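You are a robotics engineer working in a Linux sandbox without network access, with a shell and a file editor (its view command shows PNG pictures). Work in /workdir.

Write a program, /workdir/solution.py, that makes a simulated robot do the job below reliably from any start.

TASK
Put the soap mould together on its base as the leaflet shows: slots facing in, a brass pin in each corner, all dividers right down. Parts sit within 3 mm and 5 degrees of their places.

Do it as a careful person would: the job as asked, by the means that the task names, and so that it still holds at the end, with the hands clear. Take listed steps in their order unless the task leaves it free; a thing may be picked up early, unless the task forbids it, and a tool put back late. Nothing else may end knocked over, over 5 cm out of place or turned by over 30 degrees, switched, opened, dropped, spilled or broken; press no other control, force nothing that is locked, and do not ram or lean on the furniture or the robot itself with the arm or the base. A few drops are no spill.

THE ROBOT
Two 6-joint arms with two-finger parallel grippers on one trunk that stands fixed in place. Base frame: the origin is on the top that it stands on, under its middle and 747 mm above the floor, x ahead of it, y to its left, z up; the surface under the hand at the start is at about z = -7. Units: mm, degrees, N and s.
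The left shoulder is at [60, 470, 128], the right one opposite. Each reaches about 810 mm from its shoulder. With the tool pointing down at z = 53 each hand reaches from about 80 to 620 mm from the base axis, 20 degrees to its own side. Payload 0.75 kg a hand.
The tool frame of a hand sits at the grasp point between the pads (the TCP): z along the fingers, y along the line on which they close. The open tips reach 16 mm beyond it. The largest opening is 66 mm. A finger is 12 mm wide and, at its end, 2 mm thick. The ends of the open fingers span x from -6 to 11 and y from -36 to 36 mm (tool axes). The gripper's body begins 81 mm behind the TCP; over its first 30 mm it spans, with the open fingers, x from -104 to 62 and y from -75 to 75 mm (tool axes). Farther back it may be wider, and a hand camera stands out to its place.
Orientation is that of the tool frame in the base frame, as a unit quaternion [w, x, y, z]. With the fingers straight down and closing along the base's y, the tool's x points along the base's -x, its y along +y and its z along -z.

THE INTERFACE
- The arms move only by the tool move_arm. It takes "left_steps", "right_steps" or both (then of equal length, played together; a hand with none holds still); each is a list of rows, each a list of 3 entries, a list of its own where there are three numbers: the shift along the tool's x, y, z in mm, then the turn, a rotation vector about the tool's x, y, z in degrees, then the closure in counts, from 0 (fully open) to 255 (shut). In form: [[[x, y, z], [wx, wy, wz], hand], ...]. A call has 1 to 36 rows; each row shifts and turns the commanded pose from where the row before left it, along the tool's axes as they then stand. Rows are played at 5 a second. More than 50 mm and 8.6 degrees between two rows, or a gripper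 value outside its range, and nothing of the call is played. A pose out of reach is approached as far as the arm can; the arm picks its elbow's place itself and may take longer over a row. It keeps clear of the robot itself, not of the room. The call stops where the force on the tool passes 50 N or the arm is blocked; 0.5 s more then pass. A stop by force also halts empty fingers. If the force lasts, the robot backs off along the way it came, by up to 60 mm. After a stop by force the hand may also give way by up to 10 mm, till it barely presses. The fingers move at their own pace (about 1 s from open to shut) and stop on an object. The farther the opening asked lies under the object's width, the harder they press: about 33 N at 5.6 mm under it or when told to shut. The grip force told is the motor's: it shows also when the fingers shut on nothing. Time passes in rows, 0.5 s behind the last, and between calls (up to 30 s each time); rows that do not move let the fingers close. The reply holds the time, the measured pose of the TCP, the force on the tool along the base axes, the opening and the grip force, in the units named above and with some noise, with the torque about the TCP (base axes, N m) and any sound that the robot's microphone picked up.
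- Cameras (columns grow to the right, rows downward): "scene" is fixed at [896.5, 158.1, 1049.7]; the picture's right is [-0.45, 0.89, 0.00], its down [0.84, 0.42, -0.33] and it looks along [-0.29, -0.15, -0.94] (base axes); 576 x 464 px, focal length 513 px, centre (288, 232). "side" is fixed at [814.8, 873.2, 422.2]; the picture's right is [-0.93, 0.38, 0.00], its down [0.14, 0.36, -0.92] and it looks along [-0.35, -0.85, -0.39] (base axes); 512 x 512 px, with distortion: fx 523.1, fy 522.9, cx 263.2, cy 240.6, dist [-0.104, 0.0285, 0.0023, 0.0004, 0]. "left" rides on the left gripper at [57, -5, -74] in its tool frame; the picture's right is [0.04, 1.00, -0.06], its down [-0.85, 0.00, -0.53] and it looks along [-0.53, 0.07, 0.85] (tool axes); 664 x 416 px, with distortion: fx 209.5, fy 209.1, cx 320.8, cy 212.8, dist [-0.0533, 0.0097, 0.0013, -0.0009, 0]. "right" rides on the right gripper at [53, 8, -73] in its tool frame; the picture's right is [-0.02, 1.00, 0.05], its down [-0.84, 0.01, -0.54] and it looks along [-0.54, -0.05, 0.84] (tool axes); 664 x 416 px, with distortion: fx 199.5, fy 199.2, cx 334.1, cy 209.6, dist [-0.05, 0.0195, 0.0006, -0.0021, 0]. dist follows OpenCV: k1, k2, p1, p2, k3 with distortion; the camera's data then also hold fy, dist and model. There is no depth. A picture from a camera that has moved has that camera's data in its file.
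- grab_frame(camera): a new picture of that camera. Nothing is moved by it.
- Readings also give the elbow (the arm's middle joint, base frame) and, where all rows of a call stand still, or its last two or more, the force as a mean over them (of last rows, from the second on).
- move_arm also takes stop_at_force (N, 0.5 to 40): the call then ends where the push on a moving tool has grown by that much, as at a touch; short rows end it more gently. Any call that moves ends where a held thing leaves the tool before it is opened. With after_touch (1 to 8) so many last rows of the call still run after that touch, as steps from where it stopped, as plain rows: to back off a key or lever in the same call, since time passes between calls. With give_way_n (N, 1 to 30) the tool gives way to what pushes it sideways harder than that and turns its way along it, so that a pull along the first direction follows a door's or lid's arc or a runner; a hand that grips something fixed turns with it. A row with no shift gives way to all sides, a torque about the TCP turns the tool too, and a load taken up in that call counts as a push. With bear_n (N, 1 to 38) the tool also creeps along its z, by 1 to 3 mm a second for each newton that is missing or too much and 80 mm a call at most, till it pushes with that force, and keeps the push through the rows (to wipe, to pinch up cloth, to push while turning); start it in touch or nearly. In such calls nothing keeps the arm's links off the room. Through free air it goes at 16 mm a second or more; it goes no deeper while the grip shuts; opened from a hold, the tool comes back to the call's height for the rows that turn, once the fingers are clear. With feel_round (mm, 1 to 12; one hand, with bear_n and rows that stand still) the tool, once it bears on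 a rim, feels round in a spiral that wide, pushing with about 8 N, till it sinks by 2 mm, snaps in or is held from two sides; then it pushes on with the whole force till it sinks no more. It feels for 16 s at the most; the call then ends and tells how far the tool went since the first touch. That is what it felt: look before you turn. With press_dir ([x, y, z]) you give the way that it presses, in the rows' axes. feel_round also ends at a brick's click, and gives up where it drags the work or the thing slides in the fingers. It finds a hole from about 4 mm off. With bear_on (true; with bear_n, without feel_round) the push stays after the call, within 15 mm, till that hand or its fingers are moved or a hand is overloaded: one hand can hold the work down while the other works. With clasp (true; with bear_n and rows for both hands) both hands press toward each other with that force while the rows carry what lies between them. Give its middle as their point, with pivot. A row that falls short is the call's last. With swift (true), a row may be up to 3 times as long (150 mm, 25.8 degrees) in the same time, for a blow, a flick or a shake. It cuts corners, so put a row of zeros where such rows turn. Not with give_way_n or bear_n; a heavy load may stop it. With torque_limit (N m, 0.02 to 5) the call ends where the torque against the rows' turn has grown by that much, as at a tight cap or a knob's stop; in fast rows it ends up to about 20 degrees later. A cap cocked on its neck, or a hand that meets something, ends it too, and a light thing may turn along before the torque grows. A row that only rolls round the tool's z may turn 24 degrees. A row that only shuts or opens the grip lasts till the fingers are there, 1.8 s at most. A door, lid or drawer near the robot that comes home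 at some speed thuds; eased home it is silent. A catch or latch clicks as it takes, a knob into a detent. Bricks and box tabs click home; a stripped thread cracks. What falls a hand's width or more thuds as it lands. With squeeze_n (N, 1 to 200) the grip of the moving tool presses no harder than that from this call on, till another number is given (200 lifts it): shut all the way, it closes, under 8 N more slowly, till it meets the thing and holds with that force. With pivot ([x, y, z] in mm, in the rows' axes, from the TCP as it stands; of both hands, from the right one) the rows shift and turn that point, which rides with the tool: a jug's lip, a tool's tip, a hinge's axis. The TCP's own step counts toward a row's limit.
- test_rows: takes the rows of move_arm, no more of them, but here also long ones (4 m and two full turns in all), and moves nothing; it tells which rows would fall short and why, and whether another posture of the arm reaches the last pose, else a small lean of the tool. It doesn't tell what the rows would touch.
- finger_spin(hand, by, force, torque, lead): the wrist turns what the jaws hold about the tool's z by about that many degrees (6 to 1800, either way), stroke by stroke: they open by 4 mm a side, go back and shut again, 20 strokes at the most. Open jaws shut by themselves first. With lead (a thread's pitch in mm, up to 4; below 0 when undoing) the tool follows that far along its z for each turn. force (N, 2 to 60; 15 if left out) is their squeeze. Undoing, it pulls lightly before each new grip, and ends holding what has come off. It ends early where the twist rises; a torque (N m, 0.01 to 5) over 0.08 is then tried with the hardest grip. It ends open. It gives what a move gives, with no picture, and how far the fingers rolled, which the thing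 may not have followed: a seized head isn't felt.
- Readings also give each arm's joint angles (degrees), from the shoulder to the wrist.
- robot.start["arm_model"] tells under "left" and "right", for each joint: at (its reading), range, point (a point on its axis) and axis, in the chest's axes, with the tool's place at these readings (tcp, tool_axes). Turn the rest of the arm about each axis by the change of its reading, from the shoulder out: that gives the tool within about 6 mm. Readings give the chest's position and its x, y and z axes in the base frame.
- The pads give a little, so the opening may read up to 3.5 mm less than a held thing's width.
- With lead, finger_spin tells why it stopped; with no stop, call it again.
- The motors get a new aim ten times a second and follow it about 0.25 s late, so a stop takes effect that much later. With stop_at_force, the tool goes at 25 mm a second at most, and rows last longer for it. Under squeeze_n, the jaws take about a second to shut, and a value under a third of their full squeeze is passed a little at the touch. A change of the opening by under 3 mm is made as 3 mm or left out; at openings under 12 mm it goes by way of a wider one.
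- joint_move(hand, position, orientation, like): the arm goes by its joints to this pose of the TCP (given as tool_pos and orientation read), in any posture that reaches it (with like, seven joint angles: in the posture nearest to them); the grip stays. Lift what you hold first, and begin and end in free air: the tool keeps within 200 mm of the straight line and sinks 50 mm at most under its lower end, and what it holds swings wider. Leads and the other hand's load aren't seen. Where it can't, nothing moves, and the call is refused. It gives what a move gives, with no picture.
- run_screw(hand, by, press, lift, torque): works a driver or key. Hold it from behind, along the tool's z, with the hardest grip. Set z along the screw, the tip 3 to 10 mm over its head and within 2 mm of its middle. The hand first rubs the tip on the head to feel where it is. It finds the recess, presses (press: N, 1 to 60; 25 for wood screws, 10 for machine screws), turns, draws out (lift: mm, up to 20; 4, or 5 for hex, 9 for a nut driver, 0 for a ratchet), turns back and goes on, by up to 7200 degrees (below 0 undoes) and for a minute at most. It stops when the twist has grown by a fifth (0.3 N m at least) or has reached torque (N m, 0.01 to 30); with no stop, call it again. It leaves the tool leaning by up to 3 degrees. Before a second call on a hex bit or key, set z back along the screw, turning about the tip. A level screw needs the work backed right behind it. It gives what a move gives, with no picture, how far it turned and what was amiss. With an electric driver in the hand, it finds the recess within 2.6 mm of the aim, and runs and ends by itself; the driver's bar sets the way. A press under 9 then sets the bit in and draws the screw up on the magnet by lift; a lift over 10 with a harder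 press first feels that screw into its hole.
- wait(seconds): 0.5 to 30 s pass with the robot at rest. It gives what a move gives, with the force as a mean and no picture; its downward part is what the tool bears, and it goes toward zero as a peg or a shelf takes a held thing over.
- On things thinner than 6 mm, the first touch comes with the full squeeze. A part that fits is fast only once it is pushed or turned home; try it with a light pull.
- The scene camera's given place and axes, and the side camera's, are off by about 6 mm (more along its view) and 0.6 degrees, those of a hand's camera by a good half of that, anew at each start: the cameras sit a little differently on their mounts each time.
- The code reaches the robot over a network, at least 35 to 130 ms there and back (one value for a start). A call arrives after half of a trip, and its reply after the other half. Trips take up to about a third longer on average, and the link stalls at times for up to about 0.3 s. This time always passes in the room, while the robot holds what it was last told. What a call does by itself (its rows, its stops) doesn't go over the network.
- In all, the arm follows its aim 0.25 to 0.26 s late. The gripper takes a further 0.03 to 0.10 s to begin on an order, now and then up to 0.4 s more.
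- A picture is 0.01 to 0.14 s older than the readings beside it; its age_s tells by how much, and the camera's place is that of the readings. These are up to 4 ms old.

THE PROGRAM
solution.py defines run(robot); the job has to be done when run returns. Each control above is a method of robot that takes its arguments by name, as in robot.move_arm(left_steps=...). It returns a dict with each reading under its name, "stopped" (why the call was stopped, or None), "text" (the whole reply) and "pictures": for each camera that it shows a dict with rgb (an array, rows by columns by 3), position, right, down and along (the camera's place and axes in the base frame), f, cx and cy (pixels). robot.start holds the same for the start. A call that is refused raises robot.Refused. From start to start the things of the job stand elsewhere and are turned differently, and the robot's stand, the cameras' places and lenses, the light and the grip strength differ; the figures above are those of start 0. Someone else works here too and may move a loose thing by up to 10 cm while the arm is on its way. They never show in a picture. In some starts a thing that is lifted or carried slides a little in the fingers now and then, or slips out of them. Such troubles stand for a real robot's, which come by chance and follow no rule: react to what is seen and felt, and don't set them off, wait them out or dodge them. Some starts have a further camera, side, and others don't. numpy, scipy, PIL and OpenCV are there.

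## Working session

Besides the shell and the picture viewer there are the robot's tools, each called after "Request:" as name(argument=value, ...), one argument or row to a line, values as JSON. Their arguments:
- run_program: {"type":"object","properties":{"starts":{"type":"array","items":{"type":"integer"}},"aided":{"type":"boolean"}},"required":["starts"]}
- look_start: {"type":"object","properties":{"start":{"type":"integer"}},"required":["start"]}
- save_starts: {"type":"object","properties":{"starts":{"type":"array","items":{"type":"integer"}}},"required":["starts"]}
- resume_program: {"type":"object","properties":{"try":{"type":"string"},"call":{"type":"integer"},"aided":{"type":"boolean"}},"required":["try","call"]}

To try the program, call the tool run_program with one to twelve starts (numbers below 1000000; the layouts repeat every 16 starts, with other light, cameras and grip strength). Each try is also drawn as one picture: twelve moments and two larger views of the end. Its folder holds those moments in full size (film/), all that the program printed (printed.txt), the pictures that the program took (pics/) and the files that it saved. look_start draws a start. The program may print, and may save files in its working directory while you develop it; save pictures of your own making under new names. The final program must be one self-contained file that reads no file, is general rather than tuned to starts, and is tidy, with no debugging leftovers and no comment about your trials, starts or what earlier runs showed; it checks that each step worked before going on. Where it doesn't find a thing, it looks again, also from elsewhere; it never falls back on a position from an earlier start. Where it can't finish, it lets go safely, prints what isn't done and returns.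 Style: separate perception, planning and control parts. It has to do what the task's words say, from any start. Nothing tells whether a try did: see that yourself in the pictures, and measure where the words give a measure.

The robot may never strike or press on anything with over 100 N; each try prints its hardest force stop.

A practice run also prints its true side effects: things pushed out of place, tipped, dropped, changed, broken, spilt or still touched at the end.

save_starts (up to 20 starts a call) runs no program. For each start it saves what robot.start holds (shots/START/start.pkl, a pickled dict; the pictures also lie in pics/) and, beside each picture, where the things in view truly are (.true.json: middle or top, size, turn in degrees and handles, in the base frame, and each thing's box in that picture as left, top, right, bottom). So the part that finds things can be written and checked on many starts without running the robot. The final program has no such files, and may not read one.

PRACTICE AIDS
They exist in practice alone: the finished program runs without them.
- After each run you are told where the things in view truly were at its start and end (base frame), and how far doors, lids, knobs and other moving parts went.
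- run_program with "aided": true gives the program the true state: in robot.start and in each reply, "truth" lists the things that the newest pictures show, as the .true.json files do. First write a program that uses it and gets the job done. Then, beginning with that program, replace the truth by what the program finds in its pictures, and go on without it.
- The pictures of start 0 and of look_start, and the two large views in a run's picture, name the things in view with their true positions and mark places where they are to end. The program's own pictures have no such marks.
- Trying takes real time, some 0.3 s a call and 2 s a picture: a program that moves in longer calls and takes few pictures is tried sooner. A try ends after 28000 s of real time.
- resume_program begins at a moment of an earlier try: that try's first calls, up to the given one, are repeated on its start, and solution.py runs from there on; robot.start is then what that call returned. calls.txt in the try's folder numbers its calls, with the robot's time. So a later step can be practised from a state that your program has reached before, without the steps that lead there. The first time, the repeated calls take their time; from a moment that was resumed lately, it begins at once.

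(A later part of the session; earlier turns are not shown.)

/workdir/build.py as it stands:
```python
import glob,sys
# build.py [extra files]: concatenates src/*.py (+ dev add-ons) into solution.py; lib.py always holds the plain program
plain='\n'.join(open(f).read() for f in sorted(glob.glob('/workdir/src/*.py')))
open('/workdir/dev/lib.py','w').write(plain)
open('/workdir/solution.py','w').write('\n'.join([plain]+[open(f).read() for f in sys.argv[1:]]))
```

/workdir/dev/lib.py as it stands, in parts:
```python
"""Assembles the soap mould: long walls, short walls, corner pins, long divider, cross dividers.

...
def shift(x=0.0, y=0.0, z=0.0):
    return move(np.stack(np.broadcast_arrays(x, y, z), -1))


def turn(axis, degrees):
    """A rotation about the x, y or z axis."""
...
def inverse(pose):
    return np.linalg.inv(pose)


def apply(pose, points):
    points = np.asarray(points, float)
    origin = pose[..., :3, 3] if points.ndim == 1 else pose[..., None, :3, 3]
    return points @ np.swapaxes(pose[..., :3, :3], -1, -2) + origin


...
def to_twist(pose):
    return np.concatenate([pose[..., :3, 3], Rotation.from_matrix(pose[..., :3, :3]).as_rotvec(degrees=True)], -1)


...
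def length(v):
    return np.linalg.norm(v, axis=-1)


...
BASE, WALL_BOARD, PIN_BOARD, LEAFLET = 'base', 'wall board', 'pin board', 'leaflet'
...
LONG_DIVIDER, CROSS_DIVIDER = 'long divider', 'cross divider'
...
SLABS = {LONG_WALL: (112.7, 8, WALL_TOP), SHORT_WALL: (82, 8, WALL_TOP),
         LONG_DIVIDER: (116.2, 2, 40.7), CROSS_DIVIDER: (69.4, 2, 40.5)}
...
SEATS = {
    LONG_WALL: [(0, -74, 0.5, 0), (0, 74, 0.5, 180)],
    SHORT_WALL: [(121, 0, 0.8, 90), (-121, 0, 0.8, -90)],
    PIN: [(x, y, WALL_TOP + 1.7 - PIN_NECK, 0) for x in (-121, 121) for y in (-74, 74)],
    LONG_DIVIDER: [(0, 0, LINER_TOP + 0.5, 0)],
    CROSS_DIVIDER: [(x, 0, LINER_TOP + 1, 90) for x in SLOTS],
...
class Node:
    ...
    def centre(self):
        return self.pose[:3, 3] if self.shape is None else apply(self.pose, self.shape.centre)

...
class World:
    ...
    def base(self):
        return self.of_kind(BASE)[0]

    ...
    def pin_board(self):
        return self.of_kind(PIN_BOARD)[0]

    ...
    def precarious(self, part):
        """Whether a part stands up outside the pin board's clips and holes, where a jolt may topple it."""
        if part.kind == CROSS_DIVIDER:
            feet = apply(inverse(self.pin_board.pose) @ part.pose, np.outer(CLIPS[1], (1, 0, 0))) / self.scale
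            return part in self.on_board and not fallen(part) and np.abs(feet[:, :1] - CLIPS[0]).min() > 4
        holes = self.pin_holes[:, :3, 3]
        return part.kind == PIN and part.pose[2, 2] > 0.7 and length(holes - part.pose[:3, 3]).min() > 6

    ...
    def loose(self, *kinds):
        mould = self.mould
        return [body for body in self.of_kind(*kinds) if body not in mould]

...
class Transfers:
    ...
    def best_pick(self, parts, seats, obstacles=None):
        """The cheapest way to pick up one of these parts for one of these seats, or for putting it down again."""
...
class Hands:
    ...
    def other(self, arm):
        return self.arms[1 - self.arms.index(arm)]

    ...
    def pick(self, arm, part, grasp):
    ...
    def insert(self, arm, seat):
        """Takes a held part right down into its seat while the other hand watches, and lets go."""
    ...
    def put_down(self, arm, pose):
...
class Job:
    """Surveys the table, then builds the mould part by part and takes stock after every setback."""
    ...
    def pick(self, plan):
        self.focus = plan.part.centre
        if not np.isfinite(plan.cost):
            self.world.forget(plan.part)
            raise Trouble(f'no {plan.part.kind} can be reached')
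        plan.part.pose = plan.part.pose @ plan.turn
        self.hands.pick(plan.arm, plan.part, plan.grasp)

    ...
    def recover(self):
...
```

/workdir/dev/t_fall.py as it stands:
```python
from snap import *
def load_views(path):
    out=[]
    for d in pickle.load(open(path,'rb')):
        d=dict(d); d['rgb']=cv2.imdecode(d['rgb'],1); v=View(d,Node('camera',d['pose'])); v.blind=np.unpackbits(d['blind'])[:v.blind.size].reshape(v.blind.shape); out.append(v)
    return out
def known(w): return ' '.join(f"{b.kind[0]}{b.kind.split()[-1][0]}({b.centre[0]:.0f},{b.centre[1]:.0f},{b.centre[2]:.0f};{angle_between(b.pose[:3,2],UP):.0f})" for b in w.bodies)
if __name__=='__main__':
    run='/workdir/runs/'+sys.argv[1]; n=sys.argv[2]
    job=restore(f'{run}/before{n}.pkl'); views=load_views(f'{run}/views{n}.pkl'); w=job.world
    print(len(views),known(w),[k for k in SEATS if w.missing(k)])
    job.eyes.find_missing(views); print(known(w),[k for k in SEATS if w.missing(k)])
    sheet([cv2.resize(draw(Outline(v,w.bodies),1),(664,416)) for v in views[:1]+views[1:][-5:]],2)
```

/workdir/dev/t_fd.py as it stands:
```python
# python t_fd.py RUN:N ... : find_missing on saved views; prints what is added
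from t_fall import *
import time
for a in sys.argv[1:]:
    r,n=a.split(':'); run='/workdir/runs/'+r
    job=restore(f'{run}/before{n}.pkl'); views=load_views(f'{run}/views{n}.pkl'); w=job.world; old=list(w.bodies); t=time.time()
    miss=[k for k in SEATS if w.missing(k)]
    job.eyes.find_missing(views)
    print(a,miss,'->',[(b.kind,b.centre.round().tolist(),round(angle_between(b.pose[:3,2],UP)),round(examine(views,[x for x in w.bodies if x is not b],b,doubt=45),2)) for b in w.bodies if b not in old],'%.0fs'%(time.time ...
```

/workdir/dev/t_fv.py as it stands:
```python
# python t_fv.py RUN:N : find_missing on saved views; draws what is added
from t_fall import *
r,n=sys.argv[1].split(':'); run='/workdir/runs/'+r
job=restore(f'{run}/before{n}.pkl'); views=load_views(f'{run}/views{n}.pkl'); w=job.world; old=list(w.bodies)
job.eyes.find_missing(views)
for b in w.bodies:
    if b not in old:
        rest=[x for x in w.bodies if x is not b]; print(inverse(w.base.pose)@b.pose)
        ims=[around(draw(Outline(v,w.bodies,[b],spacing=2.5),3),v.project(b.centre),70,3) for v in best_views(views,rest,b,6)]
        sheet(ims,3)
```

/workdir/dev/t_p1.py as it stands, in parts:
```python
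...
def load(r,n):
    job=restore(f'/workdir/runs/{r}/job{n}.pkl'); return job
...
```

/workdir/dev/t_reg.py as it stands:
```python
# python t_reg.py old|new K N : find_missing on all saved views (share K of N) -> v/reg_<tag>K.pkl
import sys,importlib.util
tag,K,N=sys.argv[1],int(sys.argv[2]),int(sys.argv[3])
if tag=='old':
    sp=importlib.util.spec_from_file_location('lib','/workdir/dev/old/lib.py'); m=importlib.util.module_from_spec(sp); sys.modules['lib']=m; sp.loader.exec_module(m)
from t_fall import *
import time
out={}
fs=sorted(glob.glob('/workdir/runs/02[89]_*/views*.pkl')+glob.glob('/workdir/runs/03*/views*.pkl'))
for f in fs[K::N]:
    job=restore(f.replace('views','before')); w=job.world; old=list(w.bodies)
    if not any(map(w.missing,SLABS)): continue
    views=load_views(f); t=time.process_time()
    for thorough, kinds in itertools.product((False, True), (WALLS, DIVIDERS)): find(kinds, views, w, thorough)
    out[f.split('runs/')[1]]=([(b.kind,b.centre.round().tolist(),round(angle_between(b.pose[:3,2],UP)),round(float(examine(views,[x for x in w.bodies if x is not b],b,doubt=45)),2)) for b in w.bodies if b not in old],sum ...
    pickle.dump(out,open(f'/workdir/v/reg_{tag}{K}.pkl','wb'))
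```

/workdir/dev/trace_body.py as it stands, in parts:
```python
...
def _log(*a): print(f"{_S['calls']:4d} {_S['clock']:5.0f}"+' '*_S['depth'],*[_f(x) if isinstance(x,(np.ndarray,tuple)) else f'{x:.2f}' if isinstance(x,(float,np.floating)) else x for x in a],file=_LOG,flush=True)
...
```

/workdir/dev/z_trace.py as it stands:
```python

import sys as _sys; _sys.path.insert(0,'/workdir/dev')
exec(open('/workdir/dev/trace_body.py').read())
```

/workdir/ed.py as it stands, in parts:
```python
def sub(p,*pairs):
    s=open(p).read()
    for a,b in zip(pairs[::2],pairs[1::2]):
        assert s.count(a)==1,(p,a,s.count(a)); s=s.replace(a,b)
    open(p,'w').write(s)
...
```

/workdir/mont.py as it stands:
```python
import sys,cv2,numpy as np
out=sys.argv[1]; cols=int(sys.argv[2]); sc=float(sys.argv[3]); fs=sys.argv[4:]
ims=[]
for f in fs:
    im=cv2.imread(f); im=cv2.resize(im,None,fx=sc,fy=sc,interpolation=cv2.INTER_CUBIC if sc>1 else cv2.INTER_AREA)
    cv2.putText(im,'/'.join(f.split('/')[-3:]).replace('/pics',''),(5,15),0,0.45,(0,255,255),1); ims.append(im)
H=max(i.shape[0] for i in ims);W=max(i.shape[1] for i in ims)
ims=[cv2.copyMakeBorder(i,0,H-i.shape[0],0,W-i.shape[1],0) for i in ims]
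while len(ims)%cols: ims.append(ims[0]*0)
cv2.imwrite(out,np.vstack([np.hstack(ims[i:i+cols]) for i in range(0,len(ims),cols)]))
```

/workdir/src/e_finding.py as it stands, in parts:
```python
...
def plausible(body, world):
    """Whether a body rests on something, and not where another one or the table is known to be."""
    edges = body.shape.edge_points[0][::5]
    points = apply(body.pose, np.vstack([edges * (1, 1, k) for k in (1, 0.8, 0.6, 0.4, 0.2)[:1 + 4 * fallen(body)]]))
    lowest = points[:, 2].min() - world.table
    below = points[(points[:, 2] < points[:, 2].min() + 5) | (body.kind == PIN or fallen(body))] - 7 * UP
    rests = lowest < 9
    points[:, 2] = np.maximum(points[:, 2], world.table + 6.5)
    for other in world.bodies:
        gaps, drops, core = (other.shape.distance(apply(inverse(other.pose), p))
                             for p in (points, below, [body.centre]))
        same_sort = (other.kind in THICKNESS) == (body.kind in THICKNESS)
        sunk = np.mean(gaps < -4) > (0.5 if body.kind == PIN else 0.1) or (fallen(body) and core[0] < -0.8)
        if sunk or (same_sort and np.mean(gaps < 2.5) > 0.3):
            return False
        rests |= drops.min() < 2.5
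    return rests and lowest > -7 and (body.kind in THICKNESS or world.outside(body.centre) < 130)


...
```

```bash
cd /workdir; export OMP_NUM_THREADS=1 OPENBLAS_NUM_THREADS=1; cat > dev/z_lean.py <<'EOF'
_a0=Job.assemble
def _assemble(self):
    w=self.world; T=self.transfers[CROSS_DIVIDER]; rng=np.random.default_rng(int(abs(w.base.centre[0])*10))
    try:
        if any(map(w.missing,SEATS)): self.recover()
        X=lambda p:apply(inverse(w.pin_board.pose),p.centre)[0]
        ds=sorted(w.loose(CROSS_DIVIDER),key=X); _log('RESULT x',np.array([X(d)/w.scale for d in ds]),[bool(w.precarious(d)) for d in ds])
        pairs=[(a,b) for i,a in enumerate(ds) for k,b in enumerate(ds) if abs(i-k)==1 and not w.precarious(b)]
        a,b=pairs[rng.integers(len(pairs))]; side=np.sign(apply(inverse(b.pose),a.centre)[1]); d=rng.uniform(13,32)
        self.pick(T.best_pick([a],[])); arm=next(x for x in self.arms if x.load)
        poses=b.pose@shift(rng.uniform(-14,14),side*d*w.scale,1)@turn('z',rng.uniform(-2,2))@turn('x',side*11)@turn('z',[0,180])
        pose=min(poses,key=lambda p:length(to_twist(inverse(p)@a.pose)[3:])); _log('RESULT lean',d)
        self.focus=pose[:3,3]; self.hands.put_down(arm,pose)
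    except (Trouble,ValueError): pass
    with suppress(Trouble): self.recover()
    _a0(self)
Job.assemble=_assemble
MOST_SETBACKS=6
EOF
cat > dev/cmp_reg.py <<'EOF'
import pickle,glob,numpy as np
L=lambda t:{k:v for f in glob.glob(f'/workdir/v/reg_{t}?.pkl') for k,v in pickle.load(open(f,'rb')).items()}
o,n=L('old'),L('new'); print(len(o),len(n),'time',sum(o[k][2] for k in n if k in o),sum(n[k][2] for k in n if k in o))
for k in sorted(n):
    if k not in o: continue
    un=lambda a,b:[x for x in a if not any(x[0]==y[0] and np.linalg.norm(np.subtract(x[1],y[1]))<4 for y in b)]
    a,b=un(o[k][0],n[k][0]),un(n[k][0],o[k][0])
    if a or b: print(k,'\n  old',a,o[k][1],'\n  new',b,n[k][1])
EOF
while pgrep -f t_reg.py >/dev/null; do sleep 5; done; cd dev; (python t_reg.py new 0 2 > /tmp/r0.log 2>&1 &) ; (python t_reg.py new 1 2 > /tmp/r1.log 2>&1 &); sleep 5; while pgrep -f 't_reg.py new' >/dev/null; do sleep 5; done; python cmp_reg.py
```

```text
Still running in the background as job /tmp/bash_jobs.1000/eaaa87fb5cb8 (pid 31701).
```

```bash
pgrep -af t_reg | cut -c1-120; ls -la /workdir/v/reg_*
```

```text
-rw-r--r-- 1 agent agent 4973 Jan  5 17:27 /workdir/v/reg_old0.pkl
-rw-r--r-- 1 agent agent 5360 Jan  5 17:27 /workdir/v/reg_old1.pkl
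```

```bash
sleep 560; cd /workdir/dev; python cmp_reg.py | sed 's/cross divider/CD/g'
```

```text
85 9 time 349 378
```

```bash
sleep 575
```

```text
(no output)
```

```bash
sleep 575
```

```text
(no output)
```

```bash
sleep 570; cd /workdir/dev; python cmp_reg.py | sed 's/cross divider/CD/g'
```

```text
85 79 time 3195 3501
028_start91/views804.pkl 
  old [('CD', [552.0, 233.0, 27.0], 91, 0.5)] 0 
  new [('CD', [250.0, -242.0, 27.0], 31, 0.45)] 0
028_start91/views825.pkl 
  old [('CD', [552.0, 231.0, 28.0], 90, 0.49)] 0 
  new [('CD', [250.0, -242.0, 27.0], 31, 0.45)] 0
029_start28/views516.pkl 
  old [('CD', [463.0, 133.0, 33.0], 90, 0.7)] 0 
  new [('CD', [340.0, 126.0, 18.0], 41, 0.85)] 0
```

```bash
cd /workdir/dev; export OMP_NUM_THREADS=1 OPENBLAS_NUM_THREADS=1; python t_fv.py 028_start91:804 >/dev/null; cp ../v/a.png ../v/b1.png; python t_fv.py 029_start28:516 >/dev/null; cp ../v/a.png ../v/b2.png; cd ..; python mont.py v/a.png 1 0.8 v/b1.png v/b2.png; python dev/cmp_reg.py | sed 's/cross divider/CD/g' | head -1
```

```text
85 83 time 3385 3704
```

View /workdir/v/a.png

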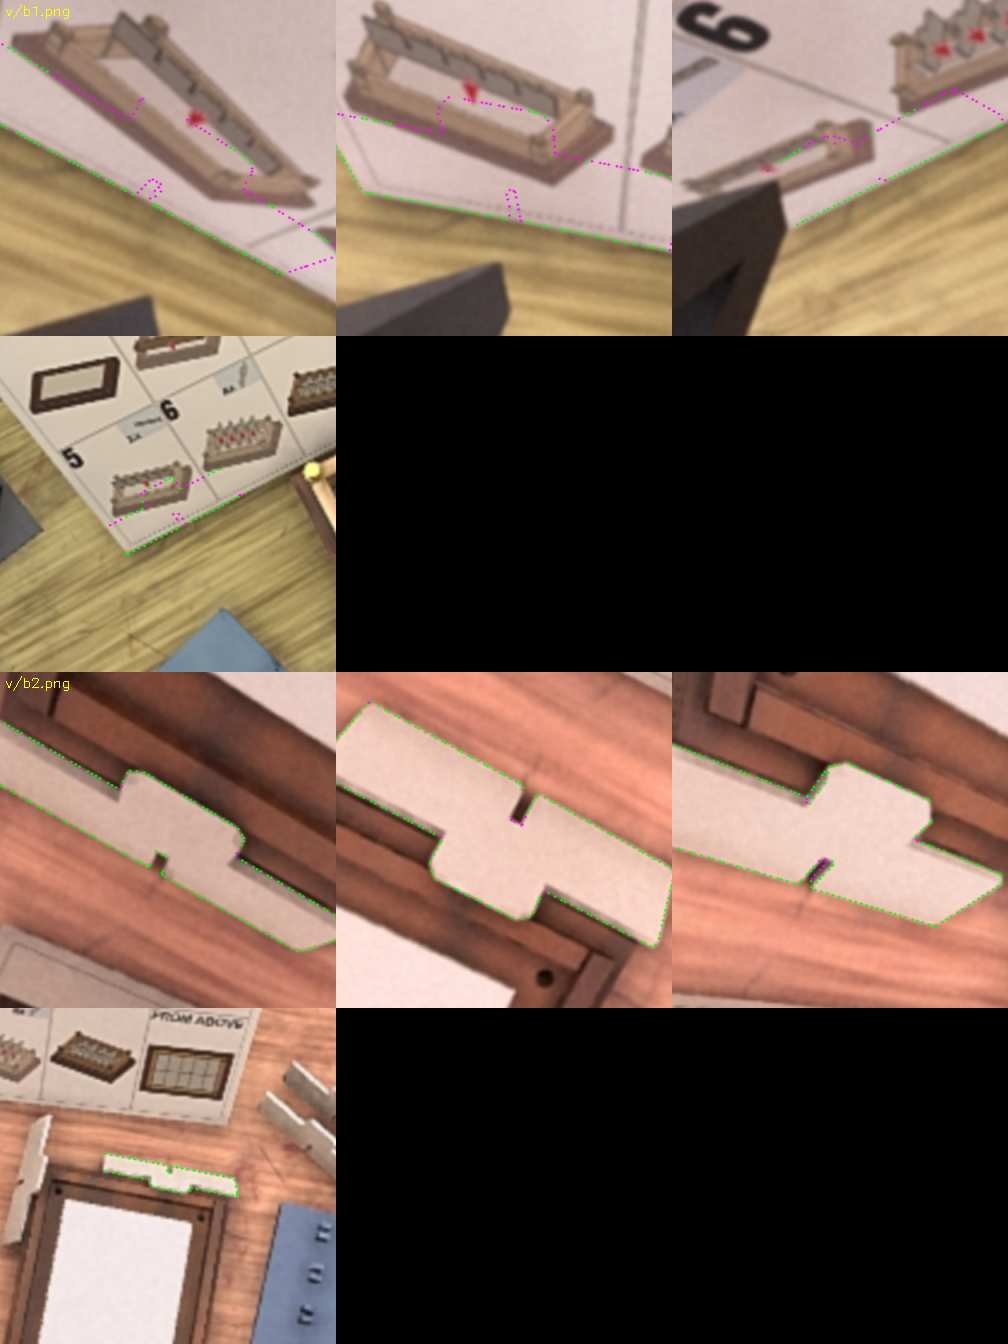

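```bash
cd /workdir; export OMP_NUM_THREADS=1 OPENBLAS_NUM_THREADS=1; cat > /tmp/e.py <<'EOF'
import sys; sys.path.insert(0,'/workdir')
from ed import *
sub('/workdir/src/e_finding.py',
"""        if sunk or (same_sort and np.mean(gaps < 2.5) > 0.3):
""",
"""        printed = other.kind == LEAFLET and body.kind in SLABS and gaps.max() < 22
        if sunk or printed or (same_sort and np.mean(gaps < 2.5) > 0.3):
""")
EOF
python /tmp/e.py; python build.py; cd dev; python t_fd.py 028_start91:804 028_start91:825; python cmp_reg.py | sed 's/cross divider/CD/g' | grep -v '^ '
```

```text
028_start91:804 ['cross divider'] -> [('cross divider', [552.0, 233.0, 27.0], 91, np.float64(0.5))] 23s
028_start91:825 ['cross divider'] -> [('cross divider', [552.0, 231.0, 28.0], 90, np.float64(0.49))] 22s
85 84 time 3432 3751
028_start91/views804.pkl 
028_start91/views825.pkl 
029_start28/views516.pkl 
```

```bash
cd /workdir; while pgrep -f 'python.*t_reg' >/dev/null; do sleep 3; done; python build.py dev/z_trace.py dev/z_lean.py
```

```text
(no output)
```

Request:
run_program(
  starts=[114,105,117,103,100,99,109,90],
)

```text
start 114: the program ran to its end; ended at 1975 s after 935 calls; force stops 0; side effects: none; picture: runs/034_start114/film.png
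truly, at the start (base frame, mm): soap mould base middle [494.0, -83.0, 21.0], turned -103.0 degrees; long mould wall middle [442.0, -486.0, 37.0], turned -12.0 degrees; short mould wall middle [474.0, -335.0, 37.0], turned -12.0 degrees; long mould wall middle [452.0, -436.0, 37.0], turned -12.0 degrees; short mould wall middle [485.0, -285.0, 37.0], turned -12.0 degrees; long divider middle [463.0, -385.0, 34.0], turned -12.0 degrees; cross divider middle [432.0, 252.0, 44.0], turned -105.0 degrees; brass corner pin middle [566.0, 113.0, 16.0], turned 134.0 degrees; cross divider middle [466.0, 255.0, 44.0], turned -102.0 degrees; brass corner pin middle [625.0, 172.0, 50.0], turned 75.0 degrees; cross divider middle [525.0, 227.0, 44.0], turned -105.0 degrees; brass corner pin middle [618.0, 235.0, 19.0], turned -13.0 degrees; cross divider middle [578.0, 215.0, 44.0], turned -112.0 degrees; brass corner pin middle [625.0, 300.0, 16.0], turned 160.0 degrees; soap mould leaflet middle [182.0, 5.0, 132.0], turned 71.0 degrees; mould wall board middle [463.0, -385.0, 13.0], turned 78.0 degrees
truly, at the end (base frame, mm): soap mould base middle [485.0, -79.0, 21.0], turned -106.0 degrees; long mould wall middle [562.0, -101.0, 59.0], turned 74.0 degrees; short mould wall middle [451.0, -204.0, 59.0], turned -16.0 degrees; long mould wall middle [410.0, -58.0, 59.0], turned -106.0 degrees; short mould wall middle [522.0, 45.0, 59.0], turned 164.0 degrees; long divider middle [486.0, -80.0, 62.0], turned -106.0 degrees; cross divider middle [480.0, -103.0, 72.0], turned 164.0 degrees; brass corner pin middle [527.0, -225.0, 62.0], turned -10.0 degrees; cross divider middle [367.0, 47.0, 53.0], turned -1.0 degrees; brass corner pin middle [445.0, 67.0, 62.0], turned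 22.0 degrees; cross divider middle [506.0, -10.0, 72.0], turned -16.0 degrees; brass corner pin middle [598.0, 24.0, 62.0], turned -132.0 degrees; cross divider middle [493.0, -56.0, 72.0], turned 164.0 degrees; brass corner pin middle [375.0, -182.0, 62.0], turned -15.0 degrees; mould wall board middle [463.0, -386.0, 13.0], turned 78.0 degrees
Looking again: the left arm stopped: stopped in row 4 (left hand): the arm was blocked (forearm on something outside); the commanded pose is now the measured one.
Looking again: the left arm stopped: stopped in row 4 (left hand): the arm was blocked; the commanded pose is now the measured one.
Looking again: the cross divider is not seen where it should be.
Looking again: the cross divider is not between the fingers.
Looking again: the cross divider is not between the fingers.
Looking again: the cross divider is not between the fingers.
Looking again: the left arm stopped: stopped in row 6 (left hand): the held thing left the tool; the commanded pose is now the measured one.
Looking again: no cross divider can be reached.
Giving up: no cross divider can be reached.
Not done: a cross divider is not in its place

start 105: the program ran to its end; ended at 1489 s after 792 calls; force stops 0; side effects: none; picture: runs/034_start105/film.png
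truly, at the start (base frame, mm): soap mould base middle [448.0, 0.0, 15.0], turned 87.0 degrees; long mould wall middle [435.0, -391.0, 29.0], turned -7.0 degrees; short mould wall middle [442.0, -253.0, 29.0], turned -6.0 degrees; long mould wall middle [432.0, -344.0, 29.0], turned -6.0 degrees; short mould wall middle [447.0, -207.0, 29.0], turned -6.0 degrees; long divider middle [437.0, -304.0, 27.0], turned -13.0 degrees; cross divider middle [417.0, 338.0, 35.0], turned -102.0 degrees; brass corner pin middle [695.0, 219.0, 1.0], turned 167.0 degrees; cross divider middle [453.0, 326.0, 35.0], turned -114.0 degrees; brass corner pin middle [601.0, 244.0, 41.0], turned 35.0 degrees; cross divider middle [509.0, 293.0, 35.0], turned 75.0 degrees; brass corner pin middle [590.0, 283.0, 13.0], turned 157.0 degrees; cross divider middle [552.0, 282.0, 35.0], turned 75.0 degrees; brass corner pin middle [624.0, 337.0, 41.0], turned 75.0 degrees; soap mould leaflet middle [187.0, -29.0, 128.0], turned 86.0 degrees; mould wall board middle [437.0, -298.0, 8.0], turned 84.0 degrees
truly, at the end (base frame, mm): soap mould base middle [434.0, 24.0, 15.0], turned 77.0 degrees; long mould wall middle [503.0, 8.0, 49.0], turned 77.0 degrees; short mould wall middle [407.0, -89.0, 49.0], turned -13.0 degrees; long mould wall middle [365.0, 41.0, 49.0], turned -103.0 degrees; short mould wall middle [461.0, 137.0, 49.0], turned 167.0 degrees; long divider middle [434.0, 25.0, 52.0], turned 77.0 degrees; cross divider middle [438.0, 45.0, 60.0], turned -14.0 degrees; brass corner pin middle [338.0, -73.0, 52.0], turned -84.0 degrees; cross divider middle [449.0, 87.0, 60.0], turned 167.0 degrees; brass corner pin middle [392.0, 154.0, 52.0], turned 96.0 degrees; cross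 divider middle [429.0, 4.0, 60.0], turned 167.0 degrees; brass corner pin middle [477.0, -106.0, 52.0], turned -143.0 degrees; cross divider middle [419.0, -39.0, 60.0], turned -14.0 degrees; brass corner pin middle [530.0, 120.0, 52.0], turned -54.0 degrees; mould wall board middle [435.0, -299.0, 8.0], turned 83.0 degrees
Looking again: the cross divider is not seen where it should be.
Looking again: the cross divider is not between the fingers.
Looking again: the cross divider has slipped out.
The mould is assembled.

start 117: the program ran to its end; ended at 1725 s after 825 calls; force stops 0; side effects: none; picture: runs/034_start117/film.png
truly, at the start (base frame, mm): soap mould base middle [487.0, 46.0, 15.0], turned 7.0 degrees; long mould wall middle [471.0, -345.0, 30.0], turned 11.0 degrees; short mould wall middle [445.0, -207.0, 30.0], turned 11.0 degrees; long mould wall middle [462.0, -299.0, 30.0], turned 11.0 degrees; short mould wall middle [436.0, -161.0, 30.0], turned 11.0 degrees; long divider middle [454.0, -253.0, 28.0], turned 11.0 degrees; cross divider middle [376.0, 343.0, 37.0], turned 83.0 degrees; brass corner pin middle [538.0, 217.0, 11.0], turned 49.0 degrees; cross divider middle [436.0, 332.0, 37.0], turned 65.0 degrees; brass corner pin middle [572.0, 280.0, 42.0], turned 83.0 degrees; cross divider middle [485.0, 314.0, 37.0], turned -96.0 degrees; brass corner pin middle [549.0, 335.0, 14.0], turned -3.0 degrees; cross divider middle [517.0, 312.0, 37.0], turned -97.0 degrees; brass corner pin middle [533.0, 398.0, 12.0], turned 11.0 degrees; soap mould leaflet middle [177.0, -1.0, 129.0], turned 90.0 degrees; mould wall board middle [454.0, -253.0, 9.0], turned 101.0 degrees
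truly, at the end (base frame, mm): soap mould base middle [476.0, 10.0, 15.0], turned 26.0 degrees; long mould wall middle [445.0, 75.0, 51.0], turned -154.0 degrees; short mould wall middle [370.0, -42.0, 51.0], turned -64.0 degrees; long mould wall middle [508.0, -56.0, 51.0], turned 26.0 degrees; short mould wall middle [584.0, 61.0, 51.0], turned 116.0 degrees; long divider middle [476.0, 10.0, 53.0], turned 26.0 degrees; cross divider middle [457.0, 0.0, 62.0], turned -64.0 degrees; brass corner pin middle [552.0, 126.0, 53.0], turned -112.0 degrees; cross divider middle [417.0, -19.0, 62.0], turned -64.0 degrees; brass corner pin middle [338.0, 24.0, 53.0], turned -64.0 degrees; cross divider middle [497.0, 19.0, 62.0], turned 116.0 degrees; brass corner pin middle [615.0, -5.0, 53.0], turned 159.0 degrees; cross divider middle [537.0, 38.0, 62.0], turned -64.0 degrees; brass corner pin middle [401.0, -107.0, 53.0], turned 177.0 degrees; divider board middle [458.0, 330.0, 15.0], turned 84.0 degrees
Looking again: no cross divider can be reached.
Looking again: no cross divider can be reached.
Looking again: no cross divider can be reached.
Looking again: no cross divider can be reached.
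Looking again: no cross divider can be reached.
Looking again: no cross divider can be reached.
The mould is assembled.

start 103: the program ran to its end; ended at 1343 s after 701 calls; force stops 0; side effects: none; picture: runs/034_start103/film.png
truly, at the start (base frame, mm): soap mould base middle [526.0, 68.0, 18.0], turned -159.0 degrees; long mould wall middle [570.0, -316.0, 33.0], turned 1.0 degrees; short mould wall middle [568.0, -173.0, 33.0], turned 1.0 degrees; long mould wall middle [569.0, -268.0, 33.0], turned 1.0 degrees; short mould wall middle [568.0, -126.0, 33.0], turned 1.0 degrees; long divider middle [553.0, -217.0, 30.0], turned 8.0 degrees; cross divider middle [310.0, 321.0, 39.0], turned -82.0 degrees; brass corner pin middle [580.0, 268.0, 4.0], turned -161.0 degrees; cross divider middle [391.0, 322.0, 39.0], turned -86.0 degrees; brass corner pin middle [522.0, 332.0, 45.0], turned 101.0 degrees; cross divider middle [431.0, 332.0, 39.0], turned -76.0 degrees; brass corner pin middle [485.0, 399.0, 16.0], turned -170.0 degrees; cross divider middle [475.0, 342.0, 39.0], turned -78.0 degrees; brass corner pin middle [493.0, 446.0, 18.0], turned 105.0 degrees; divider board middle [425.0, 339.0, 18.0], turned 101.0 degrees; soap mould leaflet middle [199.0, 23.0, 131.0], turned 106.0 degrees
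truly, at the end (base frame, mm): soap mould base middle [489.0, 79.0, 18.0], turned -159.0 degrees; long mould wall middle [463.0, 148.0, 54.0], turned -159.0 degrees; short mould wall middle [378.0, 35.0, 54.0], turned -69.0 degrees; long mould wall middle [517.0, 11.0, 54.0], turned 21.0 degrees; short mould wall middle [602.0, 123.0, 54.0], turned 111.0 degrees; long divider middle [490.0, 79.0, 56.0], turned -158.0 degrees; cross divider middle [510.0, 87.0, 65.0], turned 111.0 degrees; brass corner pin middle [405.0, -33.0, 56.0], turned 43.0 degrees; cross divider middle [427.0, 54.0, 65.0], turned 111.0 degrees; brass corner pin middle [351.0, 104.0, 56.0], turned -48.0 degrees; cross divider middle [469.0, 70.0, 65.0], turned -69.0 degrees; brass corner pin middle [574.0, 191.0, 56.0], turned -153.0 degrees; cross divider middle [553.0, 103.0, 65.0], turned 112.0 degrees; brass corner pin middle [628.0, 54.0, 56.0], turned 74.0 degrees; divider board middle [425.0, 339.0, 18.0], turned 101.0 degrees
The mould is assembled.

start 100: the program ran to its end; ended at 1505 s after 829 calls; force stops 0; side effects: none; picture: runs/034_start100/film.png
truly, at the start (base frame, mm): soap mould base middle [459.0, -43.0, 12.0], turned 109.0 degrees; long mould wall middle [441.0, -492.0, 27.0], turned -12.0 degrees; short mould wall middle [482.0, -348.0, 27.0], turned -12.0 degrees; long mould wall middle [452.0, -444.0, 27.0], turned -12.0 degrees; short mould wall middle [483.0, -298.0, 27.0], turned -12.0 degrees; long divider middle [453.0, -388.0, 25.0], turned -5.0 degrees; cross divider middle [372.0, 270.0, 34.0], turned -90.0 degrees; brass corner pin middle [615.0, 159.0, 21.0], turned 79.0 degrees; cross divider middle [448.0, 238.0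, 34.0], turned 81.0 degrees; brass corner pin middle [588.0, 223.0, 40.0], turned 39.0 degrees; cross divider middle [480.0, 256.0, 34.0], turned -93.0 degrees; brass corner pin middle [589.0, 277.0, 40.0], turned 87.0 degrees; cross divider middle [533.0, 249.0, 34.0], turned -86.0 degrees; brass corner pin middle [551.0, 356.0, 5.0], turned 174.0 degrees; soap mould leaflet middle [164.0, -91.0, 123.0], turned 85.0 degrees; divider board middle [490.0, 255.0, 12.0], turned 87.0 degrees
truly, at the end (base frame, mm): soap mould base middle [433.0, -12.0, 12.0], turned 92.0 degrees; long mould wall middle [510.0, -10.0, 49.0], turned 92.0 degrees; short mould wall middle [429.0, 114.0, 49.0], turned -178.0 degrees; long mould wall middle [356.0, -15.0, 49.0], turned -88.0 degrees; short mould wall middle [438.0, -138.0, 49.0], turned 2.0 degrees; long divider middle [433.0, -12.0, 52.0], turned -88.0 degrees; cross divider middle [431.0, 59.0, 61.0], turned 2.0 degrees; brass corner pin middle [361.0, -141.0, 52.0], turned -16.0 degrees; cross divider middle [435.0, -83.0, 61.0], turned 2.0 degrees; brass corner pin middle [352.0, 111.0, 52.0], turned -16.0 degrees; cross divider middle [434.0, -36.0, 61.0], turned -178.0 degrees; brass corner pin middle [506.0, 117.0, 52.0], turned 90.0 degrees; cross divider middle [432.0, 11.0, 61.0], turned 2.0 degrees; brass corner pin middle [514.0, -135.0, 52.0], turned 53.0 degrees; mould wall board middle [462.0, -395.0, 4.0], turned 78.0 degrees
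Looking again: the cross divider is not seen where it should be.
The mould is assembled.

start 99: the program ran to its end; ended at 1959 s after 851 calls; force stops 0; side effects: none; picture: runs/034_start99/film.png
truly, at the start (base frame, mm): soap mould base middle [499.0, 32.0, 10.0], turned 158.0 degrees; long mould wall middle [496.0, -335.0, 24.0], turned -5.0 degrees; short mould wall middle [508.0, -199.0, 24.0], turned -5.0 degrees; long mould wall middle [500.0, -289.0, 24.0], turned -5.0 degrees; short mould wall middle [511.0, -154.0, 24.0], turned -5.0 degrees; long divider middle [504.0, -244.0, 22.0], turned -5.0 degrees; cross divider middle [331.0, 297.0, 31.0], turned 120.0 degrees; brass corner pin middle [584.0, 289.0, -3.0], turned -100.0 degrees; cross divider middle [370.0, 313.0, 31.0], turned 100.0 degrees; brass corner pin middle [513.0, 316.0, 36.0], turned 82.0 degrees; cross divider middle [411.0, 321.0, 31.0], turned -80.0 degrees; brass corner pin middle [504.0, 362.0, 36.0], turned 100.0 degrees; cross divider middle [441.0, 320.0, 31.0], turned -78.0 degrees; brass corner pin middle [496.0, 408.0, 36.0], turned 46.0 degrees; soap mould leaflet middle [178.0, -103.0, 124.0], turned 94.0 degrees; mould wall board middle [504.0, -244.0, 4.0], turned 85.0 degrees
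truly, at the end (base frame, mm): soap mould base middle [468.0, 45.0, 10.0], turned 158.0 degrees; long mould wall middle [441.0, -20.0, 44.0], turned -22.0 degrees; short mould wall middle [573.0, 2.0, 44.0], turned 68.0 degrees; long mould wall middle [494.0, 110.0, 44.0], turned 158.0 degrees; short mould wall middle [362.0, 88.0, 44.0], turned -112.0 degrees; long divider middle [468.0, 45.0, 47.0], turned 158.0 degrees; cross divider middle [527.0, 21.0, 55.0], turned 67.0 degrees; brass corner pin middle [547.0, -63.0, 47.0], turned 71.0 degrees; cross divider middle [392.0, 319.0, 30.0], turned 104.0 degrees; brass corner pin middle [600.0, 67.0, 47.0], turned 50.0 degrees; cross divider middle [401.0, 329.0, 31.0], turned -78.0 degrees; brass corner pin middle [335.0, 23.0, 47.0], turned 53.0 degrees; cross divider middle [487.0, 37.0, 55.0], turned -113.0 degrees; brass corner pin middle [388.0, 153.0, 47.0], turned 158.0 degrees; divider board middle [407.0, 332.0, 10.0], turned 102.0 degrees
Looking again: the cross divider is not between the fingers.
Looking again: something is in the way of the cross divider.
Looking again: no cross divider can be reached.
Looking again: no cross divider can be reached.
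Looking again: no cross divider can be reached.
Looking again: no cross divider can be reached.
Looking again: no cross divider can be reached.
Looking again: no cross divider can be reached.
Looking again: something is in the way of the cross divider.
Giving up: no cross divider can be reached.
Not done: a cross divider is not in its place; a cross divider is not in its place

start 109: the program ran to its end; ended at 2213 s after 925 calls; force stops 0; side effects: none; picture: runs/034_start109/film.png
truly, at the start (base frame, mm): soap mould base middle [511.0, -71.0, 16.0], turned -23.0 degrees; long mould wall middle [446.0, -449.0, 31.0], turned -8.0 degrees; short mould wall middle [466.0, -302.0, 31.0], turned -8.0 degrees; long mould wall middle [452.0, -400.0, 31.0], turned -8.0 degrees; short mould wall middle [472.0, -253.0, 31.0], turned -7.0 degrees; long divider middle [459.0, -351.0, 29.0], turned -8.0 degrees; cross divider middle [439.0, 230.0, 38.0], turned -84.0 degrees; brass corner pin middle [543.0, 111.0, 2.0], turned -119.0 degrees; cross divider middle [479.0, 227.0, 38.0], turned -91.0 degrees; brass corner pin middle [649.0, 189.0, 44.0], turned 102.0 degrees; cross divider middle [511.0, 227.0, 38.0], turned -89.0 degrees; brass corner pin middle [633.0, 251.0, 44.0], turned 129.0 degrees; cross divider middle [572.0, 225.0, 38.0], turned 111.0 degrees; brass corner pin middle [634.0, 302.0, 44.0], turned 89.0 degrees; soap mould leaflet middle [178.0, 20.0, 128.0], turned 78.0 degrees; divider board middle [536.0, 226.0, 16.0], turned 89.0 degrees
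truly, at the end (base frame, mm): soap mould base middle [472.0, -61.0, 16.0], turned -12.0 degrees; long mould wall middle [488.0, 14.0, 53.0], turned 168.0 degrees; short mould wall middle [349.0, -35.0, 53.0], turned -102.0 degrees; long mould wall middle [456.0, -136.0, 53.0], turned -12.0 degrees; short mould wall middle [594.0, -86.0, 53.0], turned 78.0 degrees; long divider middle [472.0, -61.0, 56.0], turned 168.0 degrees; cross divider middle [540.0, -75.0, 65.0], turned -102.0 degrees; brass corner pin middle [578.0, -161.0, 56.0], turned -109.0 degrees; cross divider middle [449.0, -57.0, 65.0], turned -102.0 degrees; brass corner pin middle [333.0, -110.0, 56.0], turned 111.0 degrees; cross divider middle [495.0, -65.0, 65.0], turned -102.0 degrees; brass corner pin middle [610.0, -11.0, 56.0], turned 169.0 degrees; cross divider middle [403.0, -47.0, 65.0], turned 78.0 degrees; brass corner pin middle [365.0, 40.0, 56.0], turned -66.0 degrees; mould wall board middle [458.0, -354.0, 9.0], turned 83.0 degrees
Looking again: the cross divider is not seen where it should be.
Looking again: no cross divider can be reached.
Looking again: no cross divider can be reached.
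Looking again: no cross divider can be reached.
Looking again: the cross divider is not seen where it should be.
Looking again: the cross divider has slipped out.
Looking again: the left arm stopped: stopped in row 15 (left hand): the held thing left the tool; the commanded pose is now the measured one.
Looking again: the cross divider is not between the fingers.
The mould is assembled.

start 90: the program ran to its end; ended at 1506 s after 821 calls; force stops 0; side effects: none; picture: runs/034_start90/film.png
truly, at the start (base frame, mm): soap mould base middle [500.0, -178.0, 17.0], turned -111.0 degrees; long mould wall middle [361.0, -538.0, 31.0], turned -16.0 degrees; short mould wall middle [398.0, -407.0, 31.0], turned -16.0 degrees; long mould wall middle [373.0, -495.0, 31.0], turned -16.0 degrees; short mould wall middle [410.0, -363.0, 31.0], turned -16.0 degrees; long divider middle [385.0, -451.0, 29.0], turned -16.0 degrees; cross divider middle [408.0, 113.0, 38.0], turned -87.0 degrees; brass corner pin middle [614.0, 39.0, 43.0], turned 91.0 degrees; cross divider middle [453.0, 120.0, 38.0], turned -84.0 degrees; brass corner pin middle [613.0, 86.0, 43.0], turned 91.0 degrees; cross divider middle [497.0, 117.0, 38.0], turned -93.0 degrees; brass corner pin middle [612.0, 134.0, 43.0], turned 91.0 degrees; cross divider middle [553.0, 103.0, 38.0], turned 91.0 degrees; brass corner pin middle [566.0, 144.0, 37.0], turned -35.0 degrees; soap mould leaflet middle [180.0, -60.0, 131.0], turned 75.0 degrees; mould wall board middle [385.0, -451.0, 10.0], turned 74.0 degrees
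truly, at the end (base frame, mm): soap mould base middle [499.0, -178.0, 17.0], turned -111.0 degrees; long mould wall middle [565.0, -204.0, 51.0], turned 69.0 degrees; short mould wall middle [457.0, -286.0, 51.0], turned -21.0 degrees; long mould wall middle [434.0, -153.0, 51.0], turned -111.0 degrees; short mould wall middle [541.0, -71.0, 51.0], turned 159.0 degrees; long divider middle [499.0, -178.0, 54.0], turned -111.0 degrees; cross divider middle [476.0, -238.0, 62.0], turned 159.0 degrees; brass corner pin middle [391.0, -260.0, 54.0], turned 58.0 degrees; cross divider middle [491.0, -199.0, 62.0], turned 159.0 degrees; brass corner pin middle [523.0, -311.0, 54.0], turned 143.0 degrees; cross divider middle [507.0, -158.0, 62.0], turned 159.0 degrees; brass corner pin middle [607.0, -97.0, 54.0], turned -71.0 degrees; cross divider middle [523.0, -119.0, 62.0], turned -22.0 degrees; brass corner pin middle [475.0, -45.0, 54.0], turned 19.0 degrees; mould wall board middle [385.0, -451.0, 10.0], turned 74.0 degrees
The mould is assembled.
```

```bash
cd /workdir; ls -d runs/03[3-9]* | tr '\n' ' '; for s in 99 117; do echo "=== $s"; grep -E 'RESULT|TROUBLE|PICK .*cross|NUDGE|DRAG .*pin board|PUT_DOWN|known' runs/034_start$s/log.txt | sed -E 's/ (ll|bb|wb|lw|sw|ld|pp)\([^)]*\)//g' | cut -c1-190; done
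```

```text
runs/034_start100 runs/034_start103 runs/034_start105 runs/034_start109 runs/034_start114 runs/034_start117 runs/034_start90 runs/034_start99 === 99
  48   134   known: pb(423,323,10;0) cd(372,314,30;1) cd(444,321,29;0) cd(333,298,30;1) cd(414,322,29;0)
  48   134 RESULT x [-98.5 -55.0 -9.8 21.3] [True, False, False, True]
  48   134  PICK left cross divider@[371.8 314.4 29.6] g(pad[0.0 0.0 45.2] z[0.0 0.0 -1.0] x[-1.0 0.0 -0.0] w3.8)
  57   178 RESULT lean 13.24
  57   178 PUT_DOWN left [402.5 312.8 3.0]/-82/11
  79   222   known: pb(434,325,10;0) cd(418,314,30;20) cd(358,310,18;92) cd(460,324,18;90) cd(426,323,32;7)
 563  1108   PICK left cross divider@[358.3 310.3 17.9] g(pad[-26.7 -0.9 19.1] z[0.4 0.9 -0.0] x[-0.9 0.4 -0.0] w38.1)
 574  1134     TROUBLE the cross divider is not between the fingers
 584  1160   known: pb(434,325,10;0) cd(419,314,30;19) cd(356,295,18;90) cd(461,324,18;90) cd(427,323,31;6)
 584  1160   PICK left cross divider@[356.0 294.7 18.1] g(pad[-26.4 -1.0 19.1] z[-0.0 1.0 -0.0] x[1.0 0.0 -0.0] w38.1)
 659  1288   PICK left cross divider@[418.6 313.8 29.7] g(pad[56.5 0.0 19.1] z[-0.0 1.0 -0.3] x[1.0 0.0 -0.0] w38.1)
 667  1317    TROUBLE something is in the way of the cross divider
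 679  1354   known: pb(439,326,10;0) cd(424,315,29;19) cd(530,22,54;0) cd(466,325,17;90) cd(429,324,31;7)
 679  1354  DRAG left pin board@[439.3 326.4 9.7] [-94.2 40.9 18.5]/90/180 15.064595290189475 [399.9 331.7 1.2]/12/0
 692  1385   TROUBLE no cross divider can be reached
 708  1449   known: pb(402,332,10;0) cd(530,22,54;0) cd(430,332,18;91) cd(388,320,29;19) cd(396,330,30;7)
 708  1449  NUDGE left cross divider@[429.9 331.9 17.8] [424.4 334.3 34.3]/-90/180 [2.9 44.9 0.0]
 715  1491   PICK left cross divider@[436.3 373.1 17.0] g(pad[-40.9 -0.9 19.1] z[0.4 0.9 -0.0] x[-0.9 0.4 -0.0] w38.1)
 772  1594   TROUBLE no cross divider can be reached
 782  1630   known: pb(402,332,10;0) cd(530,22,54;0) cd(490,38,54;0) cd(396,330,30;7) cd(388,320,29;20)
 782  1630   TROUBLE no cross divider can be reached
 794  1683   known: pb(402,332,10;0) cd(530,22,54;0) cd(490,38,54;0) cd(388,320,29;19) cd(396,330,30;7)
 794  1683   TROUBLE no cross divider can be reached
 805  1721   known: pb(402,332,10;0) cd(530,22,54;0) cd(490,38,54;0) cd(396,330,30;7) cd(388,320,29;20)
 805  1721   TROUBLE no cross divider can be reached
 816  1774   known: pb(402,332,10;0) cd(530,22,54;0) cd(490,38,54;0) cd(388,320,29;20) cd(396,330,30;7)
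 816  1774   TROUBLE no cross divider can be reached
 832  1858   known: pb(402,332,10;0) cd(530,22,54;0) cd(490,38,54;0) cd(396,330,30;7) cd(388,320,29;19)
 832  1858   PICK left cross divider@[387.6 320.3 29.3] g(pad[56.5 0.0 19.1] z[0.0 1.0 -0.3] x[-1.0 0.0 -0.0] w38.1)
 839  1900    TROUBLE something is in the way of the cross divider
 850  1933   known: pb(410,333,10;0) cd(530,22,54;0) cd(490,38,54;0) cd(395,321,29;20) cd(403,331,31;7)
 850  1933   TROUBLE no cross divider can be reached
=== 117
  46   126   known: pb(485,316,18;0) cd(438,332,38;0) cd(378,343,39;0) cd(487,314,38;0) cd(519,313,39;0)
  46   126 RESULT x [-112.1 -49.4 2.4 35.3] [True, True, True, False]
  46   126  PICK left cross divider@[487.1 314.4 38.2] g(pad[0.0 0.0 46.8] z[0.0 0.0 -1.0] x[-1.0 0.0 -0.0] w3.9)
  57   173 RESULT lean 17.15
  57   173 PUT_DOWN left [503.2 319.4 11.0]/-96/11
  65   184  TROUBLE the cross divider is not seen where it should be
  76   212   known: pb(491,315,18;0) cd(440,333,38;1) cd(379,343,40;1) cd(516,320,37;19) cd(526,313,37;7)
 542  1034   PICK left cross divider@[379.3 343.4 40.0] g(pad[-37.0 0.0 30.2] z[0.2 0.0 -1.0] x[-1.0 0.0 -0.2] w3.9)
 590  1111   PICK left cross divider@[439.7 332.8 38.0] g(pad[37.0 0.0 30.2] z[-0.2 0.0 -1.0] x[1.0 -0.0 -0.2] w3.9)
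 627  1173  DRAG left pin board@[490.7 314.7 17.7] [-97.5 42.4 18.5]/90/180 15.5964403474458 [454.7 331.7 8.9]/-6/0
 637  1195   TROUBLE no cross divider can be reached
 648  1228   known: pb(458,332,18;0) cd(419,-18,64;0) cd(459,1,64;0) cd(495,331,38;7) cd(485,334,37;19)
 648  1228   TROUBLE no cross divider can be reached
 659  1274   known: pb(458,332,18;0) cd(419,-18,64;0) cd(459,1,64;0) cd(485,334,38;19) cd(495,331,39;7)
 659  1274   TROUBLE no cross divider can be reached
 675  1344   known: pb(458,332,18;0) cd(419,-18,64;0) cd(459,1,64;0) cd(495,331,39;7) cd(485,334,38;19)
 675  1344   TROUBLE no cross divider can be reached
 686  1400   known: pb(458,332,18;0) cd(419,-18,64;0) cd(459,1,64;0) cd(485,334,38;19) cd(495,331,39;7)
 686  1400   TROUBLE no cross divider can be reached
 697  1435   known: pb(458,332,18;0) cd(419,-18,64;0) cd(459,1,64;0) cd(495,331,39;7) cd(244,145,5;83)
 697  1435   PICK left cross divider@[494.8 330.5 39.4] g(pad[-37.0 0.0 30.2] z[0.3 0.0 -0.9] x[0.9 -0.0 0.3] w3.9)
 739  1519   TROUBLE no cross divider can be reached
 749  1566   known: pb(458,332,18;0) cd(419,-18,64;0) cd(459,1,64;0) cd(538,39,64;0) cd(484,335,26;61)
 749  1566   PICK left cross divider@[483.6 335.2 26.0] g(pad[27.3 -0.0 19.7] z[-0.4 0.9 -0.2] x[0.9 0.4 -0.1] w39.5)
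```

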